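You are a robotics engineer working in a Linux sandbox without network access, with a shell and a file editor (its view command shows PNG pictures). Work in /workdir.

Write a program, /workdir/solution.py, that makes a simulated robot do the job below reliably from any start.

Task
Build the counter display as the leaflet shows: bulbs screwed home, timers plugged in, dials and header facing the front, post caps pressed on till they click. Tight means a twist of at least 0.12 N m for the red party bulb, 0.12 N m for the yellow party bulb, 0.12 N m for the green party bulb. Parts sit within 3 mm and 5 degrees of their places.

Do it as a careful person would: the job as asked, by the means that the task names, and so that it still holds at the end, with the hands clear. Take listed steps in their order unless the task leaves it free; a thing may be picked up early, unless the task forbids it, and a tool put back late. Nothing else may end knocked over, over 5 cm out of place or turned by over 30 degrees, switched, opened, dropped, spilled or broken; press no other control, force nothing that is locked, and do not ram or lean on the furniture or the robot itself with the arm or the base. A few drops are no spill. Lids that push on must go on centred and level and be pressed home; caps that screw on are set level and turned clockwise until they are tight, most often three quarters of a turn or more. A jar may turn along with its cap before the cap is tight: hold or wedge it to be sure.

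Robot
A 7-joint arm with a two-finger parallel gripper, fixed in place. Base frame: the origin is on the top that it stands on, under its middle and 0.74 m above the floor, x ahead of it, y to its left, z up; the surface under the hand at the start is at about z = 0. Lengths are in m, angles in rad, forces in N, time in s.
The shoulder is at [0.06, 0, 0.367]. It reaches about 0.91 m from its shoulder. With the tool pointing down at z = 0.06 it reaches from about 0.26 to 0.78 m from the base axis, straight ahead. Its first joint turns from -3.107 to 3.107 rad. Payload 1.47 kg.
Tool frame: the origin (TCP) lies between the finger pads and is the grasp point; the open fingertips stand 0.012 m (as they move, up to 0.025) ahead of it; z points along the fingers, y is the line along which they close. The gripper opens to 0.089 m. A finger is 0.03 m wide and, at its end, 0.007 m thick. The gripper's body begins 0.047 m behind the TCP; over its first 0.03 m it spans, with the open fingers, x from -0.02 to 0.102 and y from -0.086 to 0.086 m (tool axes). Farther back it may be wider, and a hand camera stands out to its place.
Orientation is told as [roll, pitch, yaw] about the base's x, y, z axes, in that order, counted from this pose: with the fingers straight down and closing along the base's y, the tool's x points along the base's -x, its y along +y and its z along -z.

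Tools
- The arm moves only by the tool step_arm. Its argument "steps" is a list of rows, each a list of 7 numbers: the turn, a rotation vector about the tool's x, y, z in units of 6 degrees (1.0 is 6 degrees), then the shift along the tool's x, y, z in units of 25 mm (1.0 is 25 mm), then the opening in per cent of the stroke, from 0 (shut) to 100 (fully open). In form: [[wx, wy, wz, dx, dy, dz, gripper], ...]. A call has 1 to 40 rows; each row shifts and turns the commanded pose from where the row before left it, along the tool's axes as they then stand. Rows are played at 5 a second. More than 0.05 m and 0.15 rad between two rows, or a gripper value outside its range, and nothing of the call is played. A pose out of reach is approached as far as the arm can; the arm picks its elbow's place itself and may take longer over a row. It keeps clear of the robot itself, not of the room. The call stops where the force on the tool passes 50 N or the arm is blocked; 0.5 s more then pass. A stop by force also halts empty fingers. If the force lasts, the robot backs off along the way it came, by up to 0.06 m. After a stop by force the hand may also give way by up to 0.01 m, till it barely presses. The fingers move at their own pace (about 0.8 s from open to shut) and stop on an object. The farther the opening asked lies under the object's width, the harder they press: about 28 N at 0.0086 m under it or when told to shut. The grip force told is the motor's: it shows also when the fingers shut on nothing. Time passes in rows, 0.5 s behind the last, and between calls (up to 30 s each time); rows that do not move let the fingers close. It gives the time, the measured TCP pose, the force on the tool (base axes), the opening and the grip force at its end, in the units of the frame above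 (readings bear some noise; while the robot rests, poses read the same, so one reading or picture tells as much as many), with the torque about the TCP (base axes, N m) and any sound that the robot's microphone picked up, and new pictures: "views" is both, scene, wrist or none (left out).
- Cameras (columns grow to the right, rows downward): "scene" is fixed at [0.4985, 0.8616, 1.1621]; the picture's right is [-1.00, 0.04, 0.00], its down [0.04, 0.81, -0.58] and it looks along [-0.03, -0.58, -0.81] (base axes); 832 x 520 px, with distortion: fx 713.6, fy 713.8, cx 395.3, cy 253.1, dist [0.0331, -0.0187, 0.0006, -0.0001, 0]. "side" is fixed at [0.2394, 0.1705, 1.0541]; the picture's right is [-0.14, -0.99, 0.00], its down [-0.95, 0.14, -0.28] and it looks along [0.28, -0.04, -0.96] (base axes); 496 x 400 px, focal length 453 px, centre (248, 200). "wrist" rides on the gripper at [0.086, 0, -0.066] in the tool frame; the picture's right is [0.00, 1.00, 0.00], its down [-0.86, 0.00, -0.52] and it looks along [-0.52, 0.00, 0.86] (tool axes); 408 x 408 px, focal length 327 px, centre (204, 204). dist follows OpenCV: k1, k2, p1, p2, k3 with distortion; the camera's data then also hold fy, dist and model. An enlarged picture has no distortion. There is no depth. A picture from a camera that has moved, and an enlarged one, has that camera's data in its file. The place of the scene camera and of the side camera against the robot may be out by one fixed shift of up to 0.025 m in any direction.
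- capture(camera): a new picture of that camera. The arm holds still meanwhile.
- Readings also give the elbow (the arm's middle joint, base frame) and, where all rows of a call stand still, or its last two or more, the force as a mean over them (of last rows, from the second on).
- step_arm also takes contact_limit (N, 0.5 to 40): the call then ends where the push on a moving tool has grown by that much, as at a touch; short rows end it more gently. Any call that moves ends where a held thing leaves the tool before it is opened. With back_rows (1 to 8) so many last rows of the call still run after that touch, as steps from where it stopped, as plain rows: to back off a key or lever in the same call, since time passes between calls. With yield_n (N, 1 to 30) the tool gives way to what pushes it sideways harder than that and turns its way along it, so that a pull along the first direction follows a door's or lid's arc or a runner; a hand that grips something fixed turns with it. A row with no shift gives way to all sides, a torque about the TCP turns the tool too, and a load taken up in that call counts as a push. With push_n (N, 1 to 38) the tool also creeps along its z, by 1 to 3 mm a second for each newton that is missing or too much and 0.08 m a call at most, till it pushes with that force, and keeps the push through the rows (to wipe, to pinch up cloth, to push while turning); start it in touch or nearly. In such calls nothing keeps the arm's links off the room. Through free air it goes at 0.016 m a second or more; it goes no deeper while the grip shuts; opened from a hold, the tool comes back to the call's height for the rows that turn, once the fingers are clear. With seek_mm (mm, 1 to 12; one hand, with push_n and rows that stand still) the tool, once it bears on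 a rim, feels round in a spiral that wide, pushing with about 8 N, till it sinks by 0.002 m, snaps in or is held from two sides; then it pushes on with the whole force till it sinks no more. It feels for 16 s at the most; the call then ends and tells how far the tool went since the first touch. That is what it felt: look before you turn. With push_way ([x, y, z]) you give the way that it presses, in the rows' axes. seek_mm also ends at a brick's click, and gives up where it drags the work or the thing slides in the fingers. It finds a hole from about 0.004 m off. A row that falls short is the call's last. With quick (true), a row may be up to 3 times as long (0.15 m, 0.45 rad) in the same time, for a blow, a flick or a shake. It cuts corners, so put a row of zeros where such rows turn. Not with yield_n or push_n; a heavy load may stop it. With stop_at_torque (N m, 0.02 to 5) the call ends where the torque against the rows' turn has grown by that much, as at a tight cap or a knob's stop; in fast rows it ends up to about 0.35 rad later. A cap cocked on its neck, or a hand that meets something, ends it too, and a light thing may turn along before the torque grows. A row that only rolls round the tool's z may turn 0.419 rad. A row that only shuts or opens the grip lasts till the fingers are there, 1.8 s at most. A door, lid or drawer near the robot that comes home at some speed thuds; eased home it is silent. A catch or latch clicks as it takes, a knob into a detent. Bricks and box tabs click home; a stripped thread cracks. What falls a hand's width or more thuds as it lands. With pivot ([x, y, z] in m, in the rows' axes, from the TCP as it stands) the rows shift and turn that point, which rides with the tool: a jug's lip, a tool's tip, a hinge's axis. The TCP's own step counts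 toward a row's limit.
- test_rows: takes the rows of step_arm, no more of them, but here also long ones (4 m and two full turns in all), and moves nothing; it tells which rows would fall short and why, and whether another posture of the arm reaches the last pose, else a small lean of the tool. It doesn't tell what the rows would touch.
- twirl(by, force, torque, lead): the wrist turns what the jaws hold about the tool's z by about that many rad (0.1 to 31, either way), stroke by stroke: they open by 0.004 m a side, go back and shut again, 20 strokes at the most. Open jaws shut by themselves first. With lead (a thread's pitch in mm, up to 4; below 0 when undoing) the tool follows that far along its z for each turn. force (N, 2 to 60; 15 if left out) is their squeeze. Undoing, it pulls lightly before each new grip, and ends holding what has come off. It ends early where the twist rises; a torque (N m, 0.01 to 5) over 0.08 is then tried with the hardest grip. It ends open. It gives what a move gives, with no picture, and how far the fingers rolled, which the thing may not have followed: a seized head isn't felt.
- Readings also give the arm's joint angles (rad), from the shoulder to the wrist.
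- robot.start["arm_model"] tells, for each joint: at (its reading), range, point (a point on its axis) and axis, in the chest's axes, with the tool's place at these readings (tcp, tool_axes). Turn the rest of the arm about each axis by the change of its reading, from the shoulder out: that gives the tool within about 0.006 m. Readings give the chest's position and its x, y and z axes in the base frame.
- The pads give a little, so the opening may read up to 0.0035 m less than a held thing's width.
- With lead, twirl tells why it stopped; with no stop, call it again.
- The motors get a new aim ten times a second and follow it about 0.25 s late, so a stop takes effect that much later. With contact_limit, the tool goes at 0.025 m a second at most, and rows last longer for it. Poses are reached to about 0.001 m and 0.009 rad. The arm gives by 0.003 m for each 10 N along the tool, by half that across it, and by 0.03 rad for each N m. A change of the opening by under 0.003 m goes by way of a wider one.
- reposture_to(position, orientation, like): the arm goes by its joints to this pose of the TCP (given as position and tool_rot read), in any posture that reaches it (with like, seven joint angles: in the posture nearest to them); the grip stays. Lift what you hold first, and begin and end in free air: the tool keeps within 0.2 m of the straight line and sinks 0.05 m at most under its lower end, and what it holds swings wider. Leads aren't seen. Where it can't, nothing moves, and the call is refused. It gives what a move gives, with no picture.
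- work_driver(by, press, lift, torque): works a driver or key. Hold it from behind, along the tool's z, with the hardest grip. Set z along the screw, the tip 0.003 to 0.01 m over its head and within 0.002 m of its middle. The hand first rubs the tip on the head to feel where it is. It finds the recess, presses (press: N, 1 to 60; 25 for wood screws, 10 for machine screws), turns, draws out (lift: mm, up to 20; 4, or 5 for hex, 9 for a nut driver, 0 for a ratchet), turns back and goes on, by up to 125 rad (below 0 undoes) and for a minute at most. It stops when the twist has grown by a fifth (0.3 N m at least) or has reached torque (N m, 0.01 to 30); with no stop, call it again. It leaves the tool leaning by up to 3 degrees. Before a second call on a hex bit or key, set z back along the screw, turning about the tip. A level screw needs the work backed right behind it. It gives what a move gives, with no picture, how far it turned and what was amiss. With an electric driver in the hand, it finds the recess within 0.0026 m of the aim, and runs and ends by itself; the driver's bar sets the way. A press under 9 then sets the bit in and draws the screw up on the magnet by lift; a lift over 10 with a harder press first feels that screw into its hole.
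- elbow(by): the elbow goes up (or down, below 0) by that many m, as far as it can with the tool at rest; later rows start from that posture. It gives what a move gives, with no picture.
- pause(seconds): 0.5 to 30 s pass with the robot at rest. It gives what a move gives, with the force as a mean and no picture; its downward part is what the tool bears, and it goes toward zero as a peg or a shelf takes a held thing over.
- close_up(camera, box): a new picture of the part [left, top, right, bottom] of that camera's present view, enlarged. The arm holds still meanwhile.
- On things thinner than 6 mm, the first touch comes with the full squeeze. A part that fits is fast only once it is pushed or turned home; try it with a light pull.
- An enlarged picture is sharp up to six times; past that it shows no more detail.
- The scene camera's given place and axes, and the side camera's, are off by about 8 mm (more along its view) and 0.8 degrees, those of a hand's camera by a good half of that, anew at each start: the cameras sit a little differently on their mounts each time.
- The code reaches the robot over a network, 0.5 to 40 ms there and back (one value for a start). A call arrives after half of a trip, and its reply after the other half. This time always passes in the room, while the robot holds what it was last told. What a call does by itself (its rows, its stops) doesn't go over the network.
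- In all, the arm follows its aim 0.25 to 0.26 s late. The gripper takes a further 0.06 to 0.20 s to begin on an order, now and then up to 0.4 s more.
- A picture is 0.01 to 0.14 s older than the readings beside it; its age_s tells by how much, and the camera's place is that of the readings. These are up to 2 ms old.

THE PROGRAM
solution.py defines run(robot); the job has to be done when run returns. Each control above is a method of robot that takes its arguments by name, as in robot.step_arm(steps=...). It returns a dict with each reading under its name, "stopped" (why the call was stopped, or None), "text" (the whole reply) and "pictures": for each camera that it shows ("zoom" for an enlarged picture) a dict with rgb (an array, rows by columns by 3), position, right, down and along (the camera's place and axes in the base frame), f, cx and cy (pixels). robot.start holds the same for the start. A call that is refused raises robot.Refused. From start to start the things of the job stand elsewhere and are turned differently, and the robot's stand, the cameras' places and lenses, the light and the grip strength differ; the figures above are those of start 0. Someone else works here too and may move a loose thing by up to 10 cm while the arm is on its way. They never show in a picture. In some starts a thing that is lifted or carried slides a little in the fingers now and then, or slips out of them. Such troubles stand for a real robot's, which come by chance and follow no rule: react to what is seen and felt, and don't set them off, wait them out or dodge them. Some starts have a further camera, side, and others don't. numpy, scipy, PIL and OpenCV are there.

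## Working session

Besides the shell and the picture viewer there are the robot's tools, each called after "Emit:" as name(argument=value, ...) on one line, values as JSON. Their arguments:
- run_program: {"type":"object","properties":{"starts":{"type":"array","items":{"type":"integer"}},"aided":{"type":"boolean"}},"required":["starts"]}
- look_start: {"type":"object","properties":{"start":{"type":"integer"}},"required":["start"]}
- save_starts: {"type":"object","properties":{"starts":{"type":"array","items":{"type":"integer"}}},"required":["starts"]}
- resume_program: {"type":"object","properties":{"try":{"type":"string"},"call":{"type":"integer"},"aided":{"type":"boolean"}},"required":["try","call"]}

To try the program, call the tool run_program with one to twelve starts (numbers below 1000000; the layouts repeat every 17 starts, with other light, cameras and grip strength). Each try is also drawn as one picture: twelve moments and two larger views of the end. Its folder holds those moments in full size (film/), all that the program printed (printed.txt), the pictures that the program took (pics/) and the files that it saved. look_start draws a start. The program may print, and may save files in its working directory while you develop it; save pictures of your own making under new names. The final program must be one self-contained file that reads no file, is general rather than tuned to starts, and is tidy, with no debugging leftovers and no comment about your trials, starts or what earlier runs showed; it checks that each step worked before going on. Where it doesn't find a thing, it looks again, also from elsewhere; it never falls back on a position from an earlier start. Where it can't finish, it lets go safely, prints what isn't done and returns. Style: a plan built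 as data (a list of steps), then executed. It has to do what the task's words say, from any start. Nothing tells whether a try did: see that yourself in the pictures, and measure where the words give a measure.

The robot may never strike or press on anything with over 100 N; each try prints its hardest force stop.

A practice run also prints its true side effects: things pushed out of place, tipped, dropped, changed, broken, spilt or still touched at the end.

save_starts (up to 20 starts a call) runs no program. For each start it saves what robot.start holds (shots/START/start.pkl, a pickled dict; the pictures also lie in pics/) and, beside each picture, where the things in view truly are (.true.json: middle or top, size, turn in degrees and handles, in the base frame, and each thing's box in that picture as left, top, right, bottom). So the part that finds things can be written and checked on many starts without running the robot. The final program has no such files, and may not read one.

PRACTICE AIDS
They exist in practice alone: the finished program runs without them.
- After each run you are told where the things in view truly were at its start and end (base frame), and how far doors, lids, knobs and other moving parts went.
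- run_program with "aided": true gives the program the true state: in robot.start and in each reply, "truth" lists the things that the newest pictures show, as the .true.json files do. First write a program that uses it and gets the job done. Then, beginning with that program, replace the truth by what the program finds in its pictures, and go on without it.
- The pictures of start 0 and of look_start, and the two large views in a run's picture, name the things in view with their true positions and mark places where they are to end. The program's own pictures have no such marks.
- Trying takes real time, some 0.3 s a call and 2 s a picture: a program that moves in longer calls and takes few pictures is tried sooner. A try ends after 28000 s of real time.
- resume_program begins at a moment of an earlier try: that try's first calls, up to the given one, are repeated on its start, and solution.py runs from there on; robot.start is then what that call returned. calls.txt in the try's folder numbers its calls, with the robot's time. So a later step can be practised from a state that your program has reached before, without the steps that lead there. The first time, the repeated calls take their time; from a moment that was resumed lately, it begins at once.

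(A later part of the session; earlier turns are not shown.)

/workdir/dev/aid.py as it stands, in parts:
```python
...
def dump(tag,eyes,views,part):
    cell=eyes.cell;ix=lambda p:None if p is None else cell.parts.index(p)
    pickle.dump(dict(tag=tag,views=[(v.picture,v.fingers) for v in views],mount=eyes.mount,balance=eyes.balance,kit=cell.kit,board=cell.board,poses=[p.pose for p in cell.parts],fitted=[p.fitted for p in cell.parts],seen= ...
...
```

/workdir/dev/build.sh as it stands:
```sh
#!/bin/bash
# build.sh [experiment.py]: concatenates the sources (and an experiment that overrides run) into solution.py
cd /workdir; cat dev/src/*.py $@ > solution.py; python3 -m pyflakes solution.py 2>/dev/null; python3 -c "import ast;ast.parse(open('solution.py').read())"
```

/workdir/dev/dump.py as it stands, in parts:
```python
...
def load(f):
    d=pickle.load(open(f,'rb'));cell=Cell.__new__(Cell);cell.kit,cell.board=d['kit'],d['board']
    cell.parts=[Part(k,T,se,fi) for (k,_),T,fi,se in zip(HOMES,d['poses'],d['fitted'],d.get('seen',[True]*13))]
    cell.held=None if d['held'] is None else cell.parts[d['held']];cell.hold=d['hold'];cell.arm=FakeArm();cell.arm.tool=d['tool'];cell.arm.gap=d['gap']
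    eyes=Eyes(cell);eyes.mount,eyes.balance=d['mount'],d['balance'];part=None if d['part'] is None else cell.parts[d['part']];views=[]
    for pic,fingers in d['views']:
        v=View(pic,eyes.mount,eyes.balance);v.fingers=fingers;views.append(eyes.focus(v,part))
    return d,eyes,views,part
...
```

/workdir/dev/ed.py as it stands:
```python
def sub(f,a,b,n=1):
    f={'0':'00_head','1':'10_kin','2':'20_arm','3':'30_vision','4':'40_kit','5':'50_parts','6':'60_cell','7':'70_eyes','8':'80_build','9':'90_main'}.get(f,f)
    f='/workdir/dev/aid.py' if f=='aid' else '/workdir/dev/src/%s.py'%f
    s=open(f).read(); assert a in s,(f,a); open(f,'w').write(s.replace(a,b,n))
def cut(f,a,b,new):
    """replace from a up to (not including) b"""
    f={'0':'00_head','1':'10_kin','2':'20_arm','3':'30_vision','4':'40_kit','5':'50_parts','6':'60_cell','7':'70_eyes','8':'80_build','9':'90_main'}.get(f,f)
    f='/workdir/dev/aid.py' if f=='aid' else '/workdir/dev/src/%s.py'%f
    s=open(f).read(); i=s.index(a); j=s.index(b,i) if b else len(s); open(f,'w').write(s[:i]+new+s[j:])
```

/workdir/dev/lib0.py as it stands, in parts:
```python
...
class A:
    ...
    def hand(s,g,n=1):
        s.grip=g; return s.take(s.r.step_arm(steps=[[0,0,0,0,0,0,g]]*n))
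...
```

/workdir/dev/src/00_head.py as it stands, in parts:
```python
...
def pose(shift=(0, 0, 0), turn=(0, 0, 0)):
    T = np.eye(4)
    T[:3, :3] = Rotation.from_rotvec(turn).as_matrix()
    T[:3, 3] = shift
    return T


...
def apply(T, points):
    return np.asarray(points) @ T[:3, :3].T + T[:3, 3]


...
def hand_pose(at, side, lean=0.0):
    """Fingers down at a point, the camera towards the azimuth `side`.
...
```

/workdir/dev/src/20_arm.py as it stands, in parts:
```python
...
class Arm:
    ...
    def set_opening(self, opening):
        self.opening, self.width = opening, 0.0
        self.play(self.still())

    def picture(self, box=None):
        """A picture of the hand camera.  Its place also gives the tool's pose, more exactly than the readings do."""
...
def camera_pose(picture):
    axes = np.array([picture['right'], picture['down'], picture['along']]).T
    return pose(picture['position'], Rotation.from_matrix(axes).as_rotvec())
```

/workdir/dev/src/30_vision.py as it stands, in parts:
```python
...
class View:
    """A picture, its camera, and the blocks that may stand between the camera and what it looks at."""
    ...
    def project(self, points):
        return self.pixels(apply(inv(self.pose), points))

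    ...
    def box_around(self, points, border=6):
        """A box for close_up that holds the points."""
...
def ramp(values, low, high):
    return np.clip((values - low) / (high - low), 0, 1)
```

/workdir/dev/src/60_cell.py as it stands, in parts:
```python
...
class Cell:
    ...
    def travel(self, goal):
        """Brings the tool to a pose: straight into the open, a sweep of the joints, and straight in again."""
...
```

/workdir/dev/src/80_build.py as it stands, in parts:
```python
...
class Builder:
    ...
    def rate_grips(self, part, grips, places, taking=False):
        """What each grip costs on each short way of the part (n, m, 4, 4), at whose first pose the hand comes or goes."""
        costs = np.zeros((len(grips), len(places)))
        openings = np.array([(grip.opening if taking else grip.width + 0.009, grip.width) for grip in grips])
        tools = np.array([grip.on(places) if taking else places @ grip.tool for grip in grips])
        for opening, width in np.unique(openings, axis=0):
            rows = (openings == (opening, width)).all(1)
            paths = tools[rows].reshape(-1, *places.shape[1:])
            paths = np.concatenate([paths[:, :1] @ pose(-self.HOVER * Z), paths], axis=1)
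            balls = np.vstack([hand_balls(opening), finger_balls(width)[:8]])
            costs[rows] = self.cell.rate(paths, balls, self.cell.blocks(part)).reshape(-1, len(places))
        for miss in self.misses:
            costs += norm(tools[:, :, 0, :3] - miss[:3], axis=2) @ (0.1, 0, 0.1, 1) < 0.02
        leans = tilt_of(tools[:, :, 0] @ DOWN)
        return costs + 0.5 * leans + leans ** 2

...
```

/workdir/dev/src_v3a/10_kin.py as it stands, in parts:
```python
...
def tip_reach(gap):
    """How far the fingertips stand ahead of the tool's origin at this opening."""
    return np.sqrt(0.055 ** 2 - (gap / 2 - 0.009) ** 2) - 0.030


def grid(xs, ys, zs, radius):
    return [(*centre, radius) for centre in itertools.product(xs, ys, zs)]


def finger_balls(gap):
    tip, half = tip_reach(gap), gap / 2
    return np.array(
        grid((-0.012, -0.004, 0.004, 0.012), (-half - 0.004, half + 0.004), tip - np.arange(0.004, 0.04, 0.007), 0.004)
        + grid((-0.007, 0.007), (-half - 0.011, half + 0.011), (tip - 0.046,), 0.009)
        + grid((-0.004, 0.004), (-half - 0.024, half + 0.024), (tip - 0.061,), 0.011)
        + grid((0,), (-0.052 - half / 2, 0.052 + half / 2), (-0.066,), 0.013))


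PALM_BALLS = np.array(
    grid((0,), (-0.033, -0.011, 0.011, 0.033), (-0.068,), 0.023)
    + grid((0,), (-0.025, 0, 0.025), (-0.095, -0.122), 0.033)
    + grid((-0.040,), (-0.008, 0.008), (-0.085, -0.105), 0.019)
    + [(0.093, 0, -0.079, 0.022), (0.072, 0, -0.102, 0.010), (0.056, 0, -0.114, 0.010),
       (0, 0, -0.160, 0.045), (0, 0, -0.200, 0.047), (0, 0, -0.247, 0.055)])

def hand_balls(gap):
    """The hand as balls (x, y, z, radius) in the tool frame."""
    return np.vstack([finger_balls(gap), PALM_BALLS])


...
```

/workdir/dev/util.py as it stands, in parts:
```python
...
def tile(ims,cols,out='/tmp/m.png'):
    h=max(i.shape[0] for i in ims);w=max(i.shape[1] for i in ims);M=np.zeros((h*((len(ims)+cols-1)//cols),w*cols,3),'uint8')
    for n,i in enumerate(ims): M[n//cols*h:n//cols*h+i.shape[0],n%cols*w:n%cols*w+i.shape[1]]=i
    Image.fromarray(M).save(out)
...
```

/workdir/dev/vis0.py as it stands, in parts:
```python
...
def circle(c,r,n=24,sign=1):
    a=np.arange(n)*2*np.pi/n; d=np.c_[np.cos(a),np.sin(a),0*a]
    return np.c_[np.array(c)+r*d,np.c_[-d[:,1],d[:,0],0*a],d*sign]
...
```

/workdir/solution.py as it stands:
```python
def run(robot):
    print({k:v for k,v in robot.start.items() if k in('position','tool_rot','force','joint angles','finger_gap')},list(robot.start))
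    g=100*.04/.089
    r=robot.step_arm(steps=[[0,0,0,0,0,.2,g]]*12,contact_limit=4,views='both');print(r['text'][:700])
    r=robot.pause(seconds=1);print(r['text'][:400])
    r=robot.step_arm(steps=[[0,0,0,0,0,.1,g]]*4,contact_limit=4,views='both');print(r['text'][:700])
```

```bash
cd /workdir; cat dev/util.py; cat > dev/exp_hand.py <<'EOF'

import pickle
def run(robot):
    b=Builder(robot);arm=b.arm
    cam=robot.start['pictures']['scene'];C=camera_pose(cam)
    out=[]
    at=np.array((0.42,0.05,0.42))
    for k,(side,lean) in enumerate(((-np.pi/2,0.0),(-np.pi/2,-0.75),(0,0))):
        T=hand_pose(at,side,lean)
        b.cell.travel(T)
        for gap in (0.089,0.064,0.04,0.02,0.0):
            arm.set_opening(gap);arm.picture()
            v=View(cam);box=v.box_around(apply(arm.tool,[(0,0,0.04),(0,0.1,-0.05),(0,-0.1,-0.05),(0,0,-0.16)]))
            p=robot.close_up(camera='scene',box=box)['pictures']['zoom']
            out.append((p,arm.tool,arm.gap))
    pickle.dump(out,open('hand.pkl','wb'))
EOF
bash dev/build.sh dev/exp_hand.py
```

```text
import sys,pickle,time,json,glob; sys.path.insert(0,'/workdir')
from solution import *
from PIL import Image
np.set_printoptions(suppress=True,precision=2,linewidth=170)
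def draw(view,items,k=1,gamma=.7):
    im=cv2.resize((255*(view.rgb.clip(0,255)/255)**gamma).astype('uint8'),None,fx=k,fy=k,interpolation=cv2.INTER_CUBIC)
    for outline,T in items:
        E=outline(apply(inv(T),view.pose[:3,3]));P=apply(T,E[:,:3])
        for (x,y),v in zip(view.project(P),view.sees(P)):
            if abs(x)<5000 and abs(y)<5000: cv2.circle(im,(int(((x+.5)*k-.5)*16),int(((y+.5)*k-.5)*16)),14,(255,0,255) if v else (0,200,255),-1,cv2.LINE_AA,4)
    return im
def tile(ims,cols,out='/tmp/m.png'):
    h=max(i.shape[0] for i in ims);w=max(i.shape[1] for i in ims);M=np.zeros((h*((len(ims)+cols-1)//cols),w*cols,3),'uint8')
    for n,i in enumerate(ims): M[n//cols*h:n//cols*h+i.shape[0],n%cols*w:n%cols*w+i.shape[1]]=i
    Image.fromarray(M).save(out)
LAYOUT={**{s:(.4428,.0809,-135) for s in(0,1,5,8,9,16)},**{s:(.4074,.0452,-135) for s in(6,10,11)},**{s:(.256,.12,-90) for s in(2,4)},**{s:(.256,.32,-90) for s in(3,12,13,15)},7:(.256,-.18,-90),14:(.256,.02,-90)}
def true_kit(s):
    x,y,a=LAYOUT[s%17];return pose((x,y,0),a*DEG*Z)
def draw_match(view,kind,T,size=400):
    seen=inv(view.pose)@T;P,found,N,good=match_edges(view,kind.outline,seen,.0005);at=view.pixels(apply(seen,P));miss=((at-found)*N).sum(1)
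    k=4;im=draw(view,[],k)
    for p,g,m in zip(at,good,miss): cv2.circle(im,tuple(np.rint((p+.5)*k-.5).astype(int).tolist()),3,(0,255,0) if g and abs(m)<1 else (255,0,0) if not g else (0,80,255),-1)
    c=(at.max(0)+at.min(0))/2;h=np.ptp(at,axis=0).max()*.55+8;x,y=np.clip((c-h)*k,0,None).astype(int)
    return cv2.resize(im[y:y+int(2*h*k),x:x+int(2*h*k)],(size,size),interpolation=cv2.INTER_AREA)
```

Emit:
run_program(starts=[0], aided=true)

```text
start 0: the program ran to its end; ended at 25 s after 48 calls; force stops 0; side effects: none; picture: runs/025_start0/film.png
truly, at the start (base frame, m): grooved post middle [0.694, 0.289, 0.098], turned -135.0 degrees; grooved post middle [0.764, 0.218, 0.098], turned -135.0 degrees; header board middle [0.786, 0.296, 0.074], turned -45.0 degrees; red price ticket middle [0.697, 0.172, 0.027], turned -135.0 degrees; yellow price ticket middle [0.747, 0.123, 0.027], turned -135.0 degrees; green price ticket middle [0.648, 0.222, 0.027], turned -135.0 degrees; post cap middle [0.63, 0.331, 0.018], turned -135.0 degrees; post cap middle [0.581, 0.282, 0.018], turned -135.0 degrees; red party bulb middle [0.372, -0.224, 0.048], turned -34.0 degrees; yellow party bulb middle [0.255, -0.079, 0.048], turned -135.0 degrees; green party bulb middle [0.319, -0.142, 0.048], turned -135.0 degrees; dial timer middle [0.199, -0.185, 0.04], turned -135.0 degrees; dial timer middle [0.291, -0.277, 0.04], turned -135.0 degrees; blue tape gun middle [0.117, -0.352, 0.029], turned -43.0 degrees; display plinth middle [0.443, 0.081, 0.04], turned -135.0 degrees; display kit board middle [0.492, 0.031, 0.019], turned -135.0 degrees
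truly, at the end (base frame, m): grooved post middle [0.694, 0.289, 0.098], turned -135.0 degrees; grooved post middle [0.764, 0.218, 0.098], turned -135.0 degrees; header board middle [0.786, 0.296, 0.074], turned -45.0 degrees; red price ticket middle [0.697, 0.172, 0.027], turned -135.0 degrees; yellow price ticket middle [0.747, 0.123, 0.027], turned -135.0 degrees; green price ticket middle [0.648, 0.222, 0.027], turned -135.0 degrees; post cap middle [0.63, 0.331, 0.018], turned -135.0 degrees; post cap middle [0.581, 0.282, 0.018], turned -135.0 degrees; red party bulb middle [0.372, -0.224, 0.048], turned -34.0 degrees; yellow party bulb middle [0.255, -0.079, 0.048], turned -135.0 degrees; green party bulb middle [0.319, -0.142, 0.048], turned -135.0 degrees; dial timer middle [0.199, -0.185, 0.04], turned -135.0 degrees; dial timer middle [0.291, -0.277, 0.04], turned -135.0 degrees; display plinth middle [0.443, 0.081, 0.04], turned -135.0 degrees; display kit board middle [0.492, 0.031, 0.019], turned -135.0 degrees
```

```bash
cd /workdir; bash dev/build.sh; cd dev; cat > t_hand.py <<'EOF'
from util import *
D=pickle.load(open('/workdir/runs/025_start0/hand.pkl','rb'))
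ims=[]
for i in map(int,sys.argv[1:]):
    p,T,gap=D[i];v=View(p);im=(255*(v.rgb/255)**.6).astype('uint8').copy()
    B=hand_balls(gap);c=apply(T,B[:,:3]);px=v.project(c);dist=apply(inv(v.pose),c)[:,2]
    for (x,y),r,d in zip(px,B[:,3],dist):
        if r>.008: cv2.circle(im,(int(x),int(y)),int(r*v.focal[0]/d),(255,0,255),1,cv2.LINE_AA)
        else: cv2.circle(im,(int(x),int(y)),1,(0,255,0),-1)
    print(i,gap,im.shape,apply(inv(T),v.pose[:3,3]))
    ims.append(im[:,130:700])
tile(ims,3)
EOF
python3 t_hand.py 0 2 4 5 7 9
```

```text
0 0.0886 (518, 832, 3) [-0.81 -0.07 -0.74]
2 0.0399 (518, 832, 3) [-0.81 -0.07 -0.74]
4 0.0 (518, 832, 3) [-0.81 -0.07 -0.74]
5 0.0887 (518, 832, 3) [-1.1  -0.08  0.01]
7 0.0399 (518, 832, 3) [-1.1  -0.08  0.01]
9 0.0 (518, 832, 3) [-1.1  -0.08  0.01]
```

View /tmp/m.png

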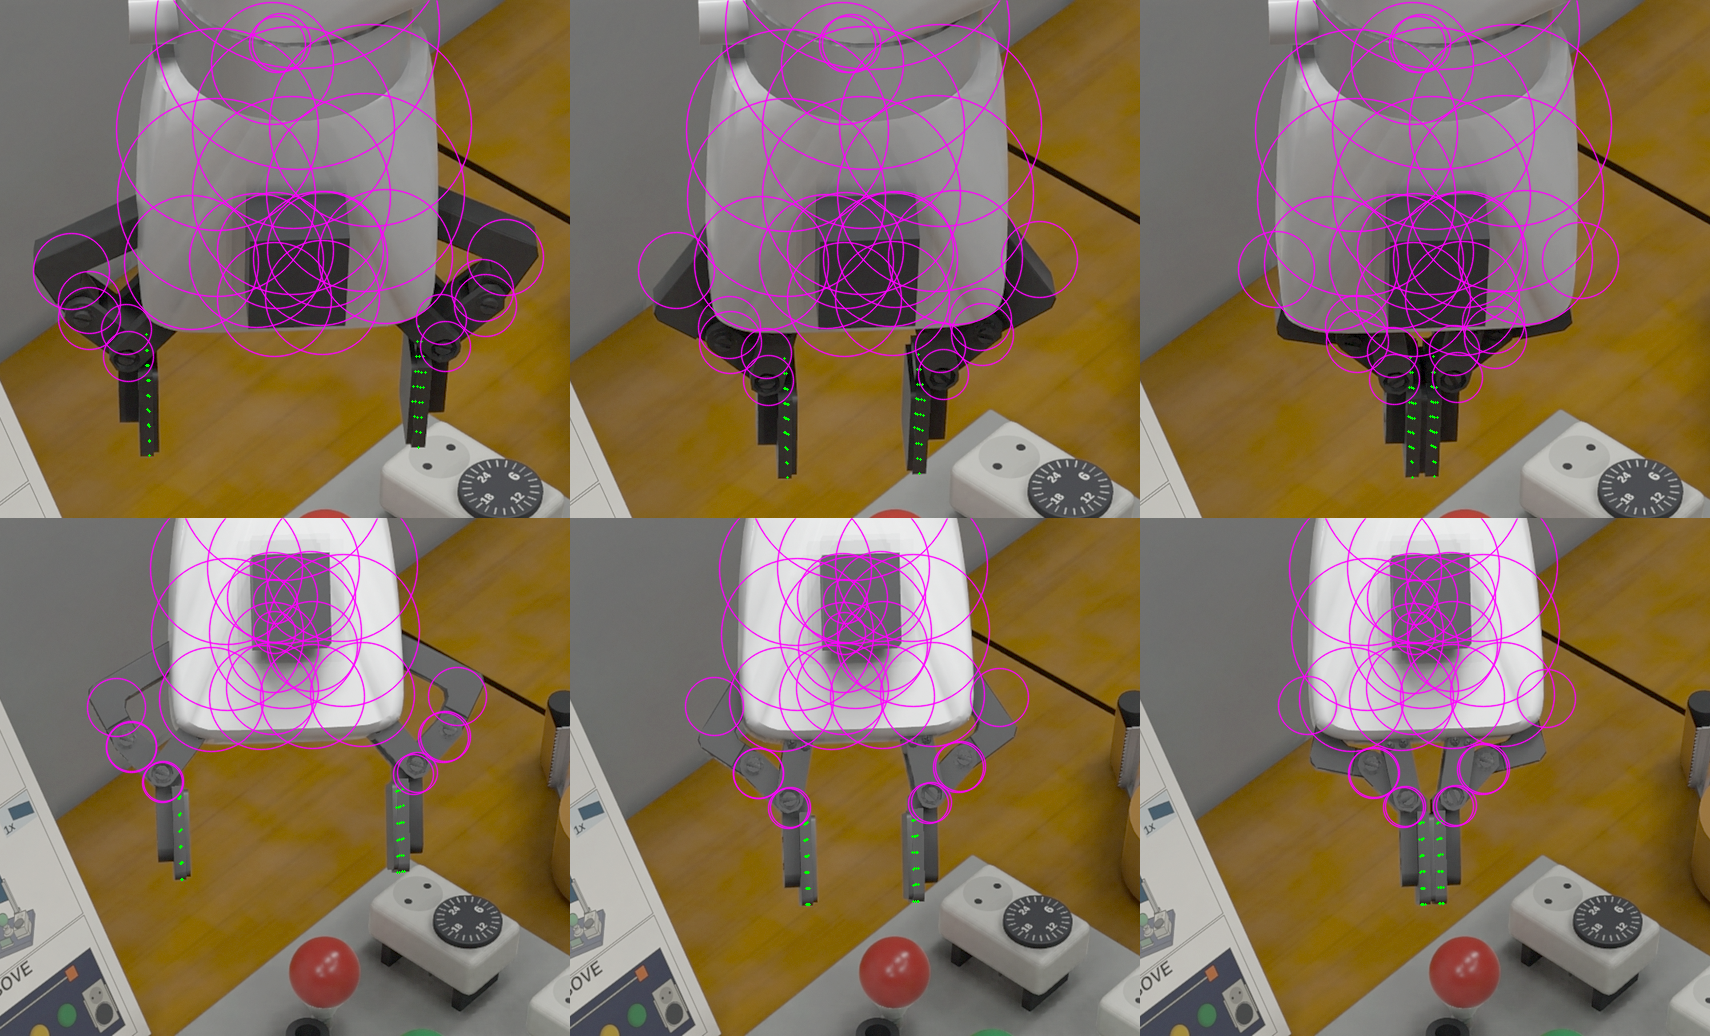

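```bash
cd /workdir/dev; python3 - <<'EOF'
from ed import *
cut('1','def finger_balls','PALM_BALLS','''def finger_balls(gap):
    """The pads, the ribs on their backs, the two pivots and the knuckle of either finger."""
    tip, half = tip_reach(gap), gap / 2
    knuckle = np.arcsin((half - 0.009) / 0.055) + 27 * DEG
    parts = (((-0.012, -0.004, 0.004, 0.012), half + 0.004, tip - np.arange(0.004, 0.04, 0.007), 0.004),
             ((-0.003, 0.003), half + 0.0105, tip - np.arange(0.012, 0.04, 0.007), 0.0035),
             ((-0.007, 0.007), half + 0.011, [tip - 0.046], 0.009),
             ((-0.004, 0.004), half + 0.025, [tip - 0.061], 0.011),
             ((-0.002, 0.002), 0.035 + 0.048 * np.sin(knuckle), [0.048 * np.cos(knuckle) - 0.091], 0.010),
             ((0,), 0.035 + 0.03 * np.sin(knuckle + 0.1), [0.03 * np.cos(knuckle + 0.1) - 0.091], 0.011))
    return np.array([ball for xs, out, zs, radius in parts for ball in grid(xs, (-out, out), zs, radius)])


''')
EOF
bash build.sh; python3 t_hand.py 5 7 9 10 12 14
```

```text
5 0.0887 (518, 832, 3) [-1.1  -0.08  0.01]
7 0.0399 (518, 832, 3) [-1.1  -0.08  0.01]
9 0.0 (518, 832, 3) [-1.1  -0.08  0.01]
10 0.0884 (518, 832, 3) [ 0.08 -0.81 -0.74]
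12 0.0395 (518, 832, 3) [ 0.08 -0.81 -0.74]
14 0.0001 (518, 832, 3) [ 0.08 -0.81 -0.74]
```

View /tmp/m.png

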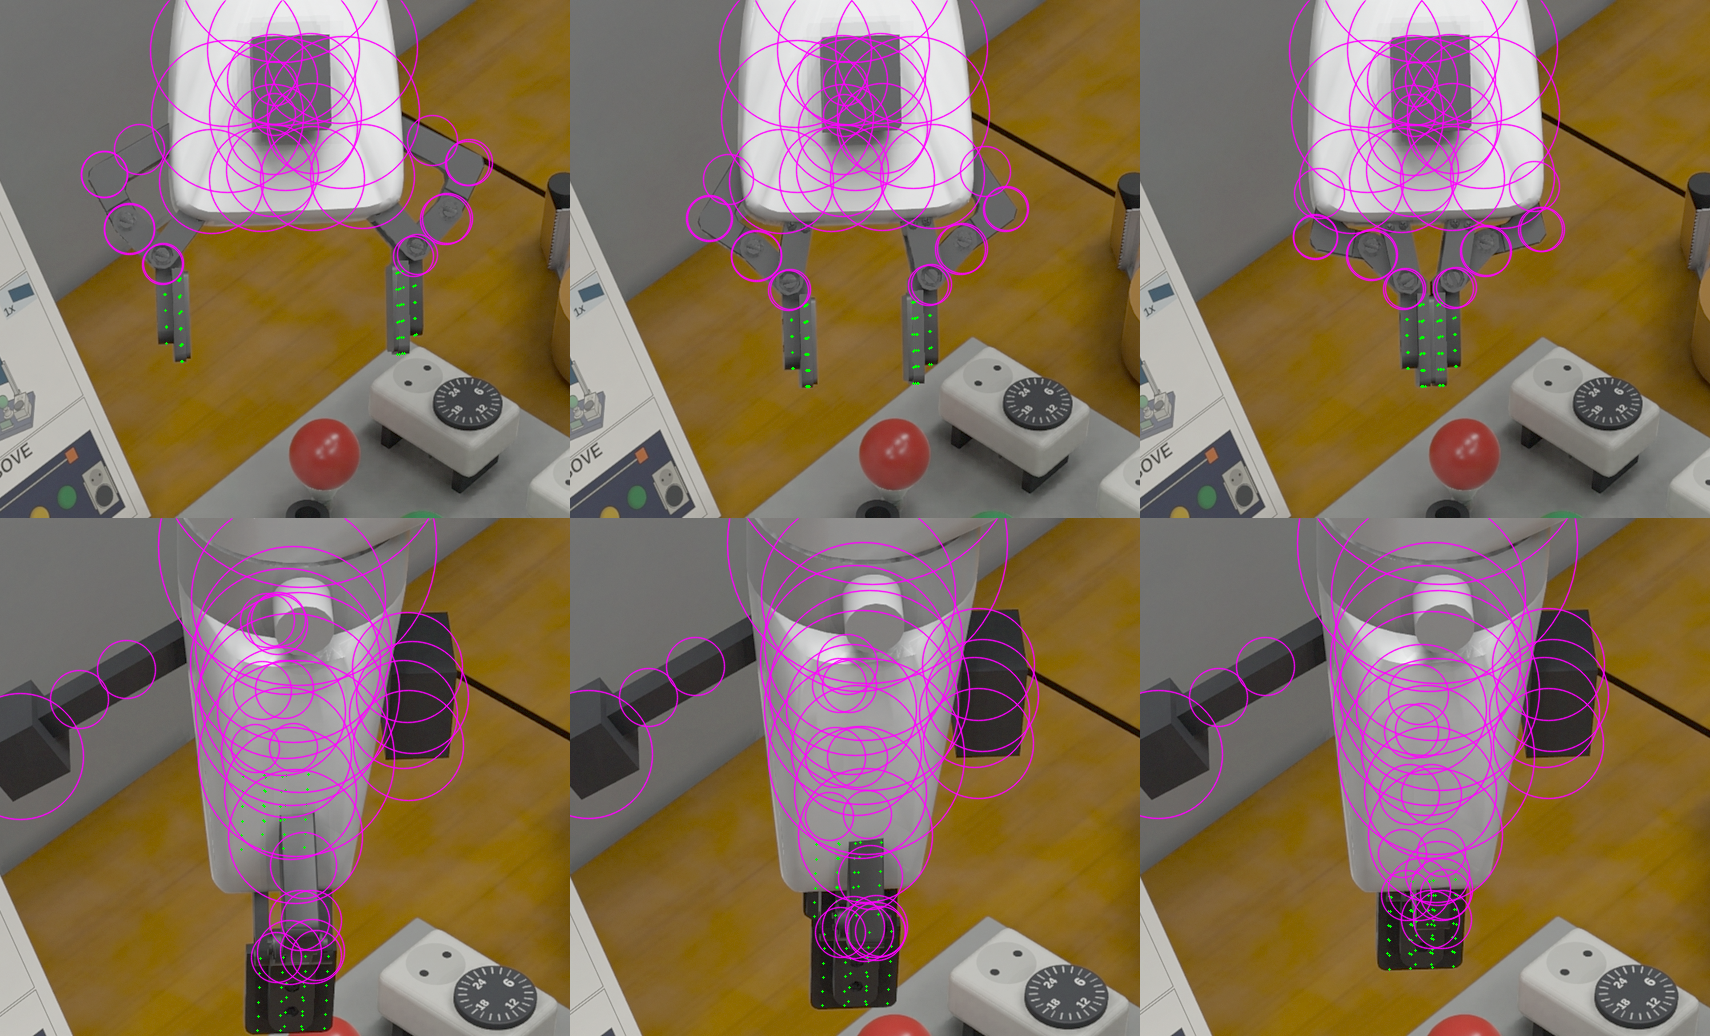

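```bash
cd /workdir/dev; python3 - <<'EOF'
from ed import *
sub('1','''    grid((0,), (-0.033, -0.011, 0.011, 0.033), (-0.068,), 0.023)
''','''    grid((-0.011, 0.011), np.linspace(-0.042, 0.042, 6), (-0.057,), 0.010)
    + grid((0,), (-0.03, 0, 0.03), (-0.075,), 0.025)
''')
sub('1','''(0.056, 0, -0.114, 0.010),
''','''(0.056, 0, -0.114, 0.010), (0, -0.05, -0.15, 0.014),
''')
sub('8','finger_balls(width)[:8]','finger_balls(width)')
sub('8','''costs += norm(tools[:, :, 0, :3] - miss[:3], axis=2) @ (0.1, 0, 0.1, 1) < 0.02''','''costs += 3 * ramp(norm(tools[:, :, 0, :3] - miss[:3], axis=2) @ (0.1, 0, 0.1, 1), 0.12, 0)''')
EOF
bash build.sh; (time python3 plan_test.py 0 2 3) > /tmp/p1.txt 2>&1 & (time python3 plan_test.py 6 7 14) > /tmp/p2.txt 2>&1; wait; cat /tmp/p1.txt /tmp/p2.txt; cat plan_test2.py
```

```text
layout 0: bulb lean 0 seat 0 w45 d0 (3s) | screw True 24 52 | bulb lean 15 seat 15 w45 d0 (3s) | screw True 12 46 | bulb lean 0 seat 0 w45 d0 (3s) | screw True 14 44 | timer lean 0 seat 0 w52 d0 (5s) | timer lean 15 seat 15 w52 d7 (2s) | ticket lean 12 seat 12 w3 d10 (2s) | ticket lean 0 seat 0 w3 d10 (2s) | ticket lean 12 seat 12 w3 d10 (1s) | post lean 12 seat 12 w16 d0 (5s) | post lean 12 seat 12 w16 d0 (3s) | header lean 30 seat 30 w3 d15 (3s) | cap lean 0 seat 0 w23 d5 (3s) | cap lean 0 seat 0 w23 d5 (2s) | 
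layout 2: bulb lean 0 seat 0 w45 d0 (6s) | screw True 24 38 | bulb lean 15 seat 15 w45 d0 (4s) | screw True 13 34 | bulb lean 15 seat 15 w45 d0 (4s) | screw True 9 28 | timer lean 0 seat 0 w52 d0 (6s) | timer lean 15 seat 15 w52 d7 (3s) | ticket lean 0 seat 0 w3 d10 (2s) | ticket lean 12 seat 12 w3 d10 (2s) | ticket lean 24 seat 24 w3 d10 (1s) | post lean 0 seat 0 w16 d0 (6s) | post lean 0 seat 0 w16 d0 (3s) | header lean 0 seat 0 w3 d0 (7s) | cap lean 0 seat 0 w23 d5 (3s) | cap lean 0 seat 0 w23 d5 (1s) | 
layout 3: bulb lean 0 seat 0 w45 d0 (3s) | screw True 24 48 | bulb lean 15 seat 15 w45 d0 (3s) | screw True 12 46 | bulb lean 0 seat 0 w45 d0 (4s) | screw True 14 42 | timer lean 0 seat 0 w52 d0 (4s) | timer lean 15 seat 15 w52 d7 (2s) | ticket lean 10 seat 10 w50 d20 (1s) | ticket lean 0 seat 0 w3 d10 (2s) | ticket lean 0 seat 0 w3 d10 (1s) | post lean 0 seat 0 w16 d0 (5s) | post lean 12 seat 12 w16 d0 (3s) | header lean 30 seat 30 w3 d15 (3s) | cap lean 0 seat 0 w23 d5 (4s) | cap lean 0 seat 0 w23 d5 (2s) | 

real	2m17.403s
user	2m15.932s
sys	0m0.519s
layout 6: bulb lean 0 seat 0 w45 d0 (4s) | screw True 24 48 | bulb lean 15 seat 15 w45 d0 (2s) | screw True 13 44 | bulb lean 0 seat 0 w45 d0 (3s) | screw True 16 38 | timer lean 0 seat 0 w52 d0 (6s) | timer lean 15 seat 15 w52 d7 (3s) | ticket lean 0 seat 0 w3 d10 (2s) | ticket lean 0 seat 0 w3 d10 (2s) | ticket lean 0 seat 0 w3 d10 (1s) | post lean 0 seat 0 w16 d0 (4s) | post lean 0 seat 0 w16 d0 (2s) | header lean 15 seat 15 w3 d7 (4s) | cap lean 0 seat 0 w23 d5 (4s) | cap lean 0 seat 0 w23 d5 (2s) | 
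layout 7: bulb lean 0 seat 0 w45 d0 (4s) | screw True 24 32 | bulb lean 0 seat 0 w45 d0 (4s) | screw True 12 38 | bulb lean 0 seat 0 w45 d0 (4s) | screw True 9 42 | timer lean 15 seat 15 w52 d7 (7s) | timer lean 0 seat 0 w52 d0 (4s) | ticket lean 24 seat 24 w3 d5 (2s) | ticket lean 12 seat 12 w3 d10 (2s) | ticket lean 12 seat 12 w3 d10 (2s) | post lean 0 seat 0 w16 d0 (7s) | post lean 0 seat 0 w16 d0 (3s) | header lean 0 seat 0 w3 d0 (7s) | cap lean 15 seat 15 w23 d10 (2s) | cap FAIL | 
layout 14: bulb lean 15 seat 15 w45 d0 (4s) | screw True 24 30 | bulb lean 15 seat 15 w45 d0 (4s) | screw True 8 28 | bulb lean 15 seat 15 w45 d0 (3s) | screw True 9 28 | timer lean 0 seat 0 w52 d0 (6s) | timer lean 15 seat 15 w52 d7 (4s) | ticket lean 24 seat 24 w3 d5 (2s) | ticket lean 20 seat 20 w50 d20 (2s) | ticket FAIL | post lean 0 seat 0 w16 d0 (8s) | post lean 0 seat 0 w16 d0 (3s) | header lean 0 seat 0 w3 d0 (6s) | cap lean 0 seat 0 w23 d5 (3s) | cap lean 15 seat 15 w23 d10 (2s) | 

real	2m35.472s
user	2m33.269s
sys	0m0.639s
from plan_test import *
rng=np.random.default_rng(int(sys.argv[1]))
for n in map(int,sys.argv[2:]):
    b=make(n);plan=make_plan();print('layout',n)
    for step in plan:
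        parts=[p for p in b.cell.parts if p.kind is step.kind and not p.fitted]
        if step.kind in TICKETS.values():
            r=b.choose(step);ways,c=b.seatings(step,r[0],[r[1]]);print('  ',step.title[12:],desc(b,r),'way',c.argmin(),'cost %.1f'%c.min())
        elif step.title in('screw in the green bulb','plug in the right timer','press on the right cap'):
            p=parts[0];home=p.place*(1,1,0)
            for stage,rest in step.kind.rests[1:]:
                for _ in range(200):
                    p.pose=pose(home+(*rng.uniform(-.1,.1,2),BOARD_TOP),rng.uniform(0,7)*Z)@rest
                    if b.cell.level(p.place)==BOARD_TOP and room(p.pose[None],p.kind.balls,[k for k in b.cell.blocks(p) if k[0][2,3]>.005])[0]>.003: break
                print('  ',step.title[-9:],(turn_of(rest)/DEG).round(),(1000*apply(inv(b.cell.kit),p.place)[:2]).round(),*through(b,step)[0],sep=' ; ')
        p=parts[0];p.pose=step.goal(b.cell.kit);p.fitted=True
```

```bash
cd /workdir; awk '/== slot in the red/,/== stand up the left/' runs/023_start31/printed.txt | cut -c1-170 | head -90
```

```text
== slot in the red ticket call 237 t=578
 spot 240 red price ticket True err [ 0.5 -0.1 -0.2] yaw 0 tilt 1.9/0 sup 0.99 n 79
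 choose 246 lean 32 seat 30 roll 0 w 50 
 spot 249 red price ticket True err [ 0.6 -1.  -0.3] yaw 0 tilt 1.9/0 sup 0.97 n 60
 hold 255 foot shift [ 0.3 -0.2  0.3] turn [ 0.1  2.7 -0.1] err [ 0.2 -1.   0. ] yaw 1 tilt 14.4/15 sup 0.98 n 127
  touch 258 foot [-72.8 -66.2  51. ] goal [-72.  -66.   37.2] F [ 0.3  0.  -0.1]
  touch 264 foot [-246.1  113.     8.7] goal [-244.7  112.8   -1.3] F [ 0.8 -0.4  1.2]
slot in the red ticket: it lies badly in the hand
 spot 268 red price ticket True err [ 0.7 -0.8 -0.2] yaw 1 tilt 1.4/0 sup 0.99 n 79
 choose 274 lean 31 seat 30 roll 0 w 50 
 spot 276 red price ticket True err [ 0.7 -1.5 -0.3] yaw 1 tilt 1.5/0 sup 0.98 n 61
 hold 282 foot shift [ 0.4 -0.1  0.1] turn [ 0.1  2.6 -0.1] err [-0.2 -0.6  0.1] yaw 0 tilt 14.0/14 sup 0.98 n 128
  touch 285 foot [-73.9 -65.9  51.7] goal [-72.  -66.   37.2] F [ 0.2 -0.5  0.3]
  touch 291 foot [-244.9  113.2    8.6] goal [-245.6  112.4   -1.2] F [0.7 0.2 1.5]
slot in the red ticket: it lies badly in the hand
 spot 295 red price ticket True err [ 0.3 -0.7 -0.2] yaw 0 tilt 1.3/0 sup 0.97 n 78
 choose 297 lean 24 seat 24 roll 0 w 3 
 spot 301 red price ticket True err [ 0.6 -0.2 -0.1] yaw 1 tilt 0.6/0 sup 1.00 n 58
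  plinth [ 1.3 -0.2] sup 0.96 n 66
  touch 310 foot [-70.1 -65.7  46.2] goal [-79.7 -66.   46.2] F [-0.3  0.4  0.3]
  touch 311 foot [-73.9 -66.   46. ] goal [-79.7 -66.   46.2] F [-0.6 -0.7  0. ]
 sunk 314 7.5 of 9.2
 confirm 325 False views 3 35.99 err [ 0.7 -0.4 -0.5] yaw 0 tilt 179.8/0 true off [-0.6  0.4  0. ] sup 0.99 n 151
slot in the red ticket: it does not sit in its place
 spot 329 red price ticket True err [ 0.4  0.1 -0.5] yaw 0 tilt 179.8/0 sup 1.00 n 52
slot in the red ticket: there is no way to take hold of it
 spot 331 red price ticket True err [ 0.5 -0.1 -0.5] yaw 0 tilt 179.8/0 sup 1.00 n 52
slot in the red ticket: there is no way to take hold of it
 spot 333 red price ticket True err [ 0.5  0.1 -0.5] yaw 0 tilt 179.8/0 sup 1.00 n 52
slot in the red ticket: there is no way to take hold of it
 spot 335 red price ticket True err [ 0.4 -0.  -0.5] yaw 0 tilt 179.8/0 sup 1.00 n 52
slot in the red ticket: there is no way to take hold of it
 spot 337 red price ticket True err [ 0.8 -0.3 -0.5] yaw 0 tilt 179.8/0 sup 1.00 n 52
slot in the red ticket: there is no way to take hold of it
 spot 339 red price ticket True err [ 0.1  0.1 -0.5] yaw 0 tilt 179.8/0 sup 1.00 n 52
slot in the red ticket: there is no way to take hold of it
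 spot 341 red price ticket True err [ 0.5 -0.  -0.5] yaw 0 tilt 179.8/0 sup 1.00 n 52
slot in the red ticket: there is no way to take hold of it
== slot in the yellow ticket call 341 t=763
 choose 343 lean 30 seat 150 roll 0 w 50 stopover [ 56. 169.  11.] tilt 89
slot in the yellow ticket: there is no free way
 choose 346 lean 30 seat 150 roll 0 w 50 stopover [ 56. 169.  11.] tilt 89
slot in the yellow ticket: there is no free way
 choose 348 lean 30 seat 150 roll 0 w 50 stopover [ 56. 169.  11.] tilt 89
slot in the yellow ticket: there is no free way
 choose 350 lean 30 seat 150 roll 0 w 50 stopover [ 56. 169.  11.] tilt 89
slot in the yellow ticket: there is no free way
 choose 352 lean 30 seat 150 roll 0 w 50 stopover [ 56. 169.  11.] tilt 89
slot in the yellow ticket: there is no free way
 choose 354 lean 30 seat 150 roll 0 w 50 stopover [ 56. 169.  11.] tilt 89
slot in the yellow ticket: there is no free way
 choose 356 lean 30 seat 150 roll 0 w 50 stopover [ 56. 169.  11.] tilt 89
slot in the yellow ticket: there is no free way
 choose 358 lean 30 seat 150 roll 0 w 50 stopover [ 56. 169.  11.] tilt 89
slot in the yellow ticket: there is no free way
 choose 360 lean 30 seat 150 roll 0 w 50 stopover [ 56. 169.  11.] tilt 89
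slot in the yellow ticket: there is no free way
 choose 362 lean 30 seat 150 roll 0 w 50 stopover [ 56. 169.  11.] tilt 89
slot in the yellow ticket: there is no free way
== slot in the green ticket call 362 t=768
 spot 365 green price ticket True err [ 1.1  1.3 -0.2] yaw 0 tilt 1.7/0 sup 0.99 n 79
 choose 367 lean 18 seat 20 roll 0 w 50 
 spot 371 green price ticket True err [ 0.8 -0.3 -0.4] yaw 0 tilt 2.4/0 sup 0.97 n 78
 hold 377 foot shift [-0.6 -0.   0. ] turn [ 0.   2.6 -0. ] err [ 1.2 -0.9 -0.8] yaw 0 tilt 14.1/14 sup 1.00 n 112
  touch 380 foot [ 70.9 -67.3  40.7] goal [ 72.  -66.   37.2] F [0.4 0.5 0. ]
 sunk 381 9.7 of 9.2
 confirm 393 False views 3 34.86 err [-1.2  1.  -2.3] yaw -180 tilt 174.2/0 true off [-0.6 -0.5  0. ] sup 1.00 n 30
slot in the green ticket: it does not sit in its place
 spot 396 green price ticket True err [ 0.6 -1.  -2.5] yaw -4 tilt 5.7/0 sup 0.84 n 49
slot in the green ticket: there is no way to take hold of it
 spot 399 green price ticket True err [-0.2  0.2 -0. ] yaw 0 tilt 1.1/0 sup 1.00 n 38
 choose 407 lean 21 seat 20 roll 0 w 50 
 spot 412 green price ticket False err [-0.2  0.2 -0. ] yaw 0 tilt 1.1/0 sup 0.00 n 0
 spot 412 green price ticket False err [-0.2  0.2 -0. ] yaw 0 tilt 1.1/0 sup 0.00 n 0
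 find 412 green price ticket False err [-0.2  0.2 -0. ] yaw 0 tilt 1.1/0 cpu 0.3
 spot 416 green price ticket True err [ 0.1  1.  -0. ] yaw 0 tilt 0.7/0 sup 1.00 n 38
 choose 424 lean 19 seat 20 roll 0 w 50 
 spot 428 green price ticket False err [ 0.1  1.  -0. ] yaw 0 tilt 0.7/0 sup 0.00 n 0
 spot 428 green price ticket False err [ 0.1  1.  -0. ] yaw 0 tilt 0.7/0 sup 0.00 n 0
 find 428 green price ticket False err [ 0.1  1.  -0. ] yaw 0 tilt 0.7/0 cpu 0.3
 spot 432 green price ticket True err [ 0.2  1.2 -0. ] yaw 0 tilt 0.5/0 sup 1.00 n 38
 choose 440 lean 19 seat 20 roll 0 w 50 
 spot 444 green price ticket False err [ 0.2  1.2 -0. ] yaw 0 tilt 0.5/0 sup 0.00 n 0
 spot 444 green price ticket False err [ 0.2  1.2 -0. ] yaw 0 tilt 0.5/0 sup 0.00 n 0
 find 444 green price ticket False err [ 0.2  1.2 -0. ] yaw 0 tilt 0.5/0 cpu 0.4
 spot 448 green price ticket True err [ 0.3  1.5 -0. ] yaw 0 tilt 0.7/0 sup 1.00 n 36
 choose 456 lean 19 seat 20 roll 0 w 50 
 spot 460 green price ticket False err [ 0.3  1.5 -0. ] yaw 0 tilt 0.7/0 sup 0.00 n 0
 spot 460 green price ticket False err [ 0.3  1.5 -0. ] yaw 0 tilt 0.7/0 sup 0.00 n 0
 find 460 green price ticket False err [ 0.3  1.5 -0. ] yaw 0 tilt 0.7/0 cpu 0.4
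```

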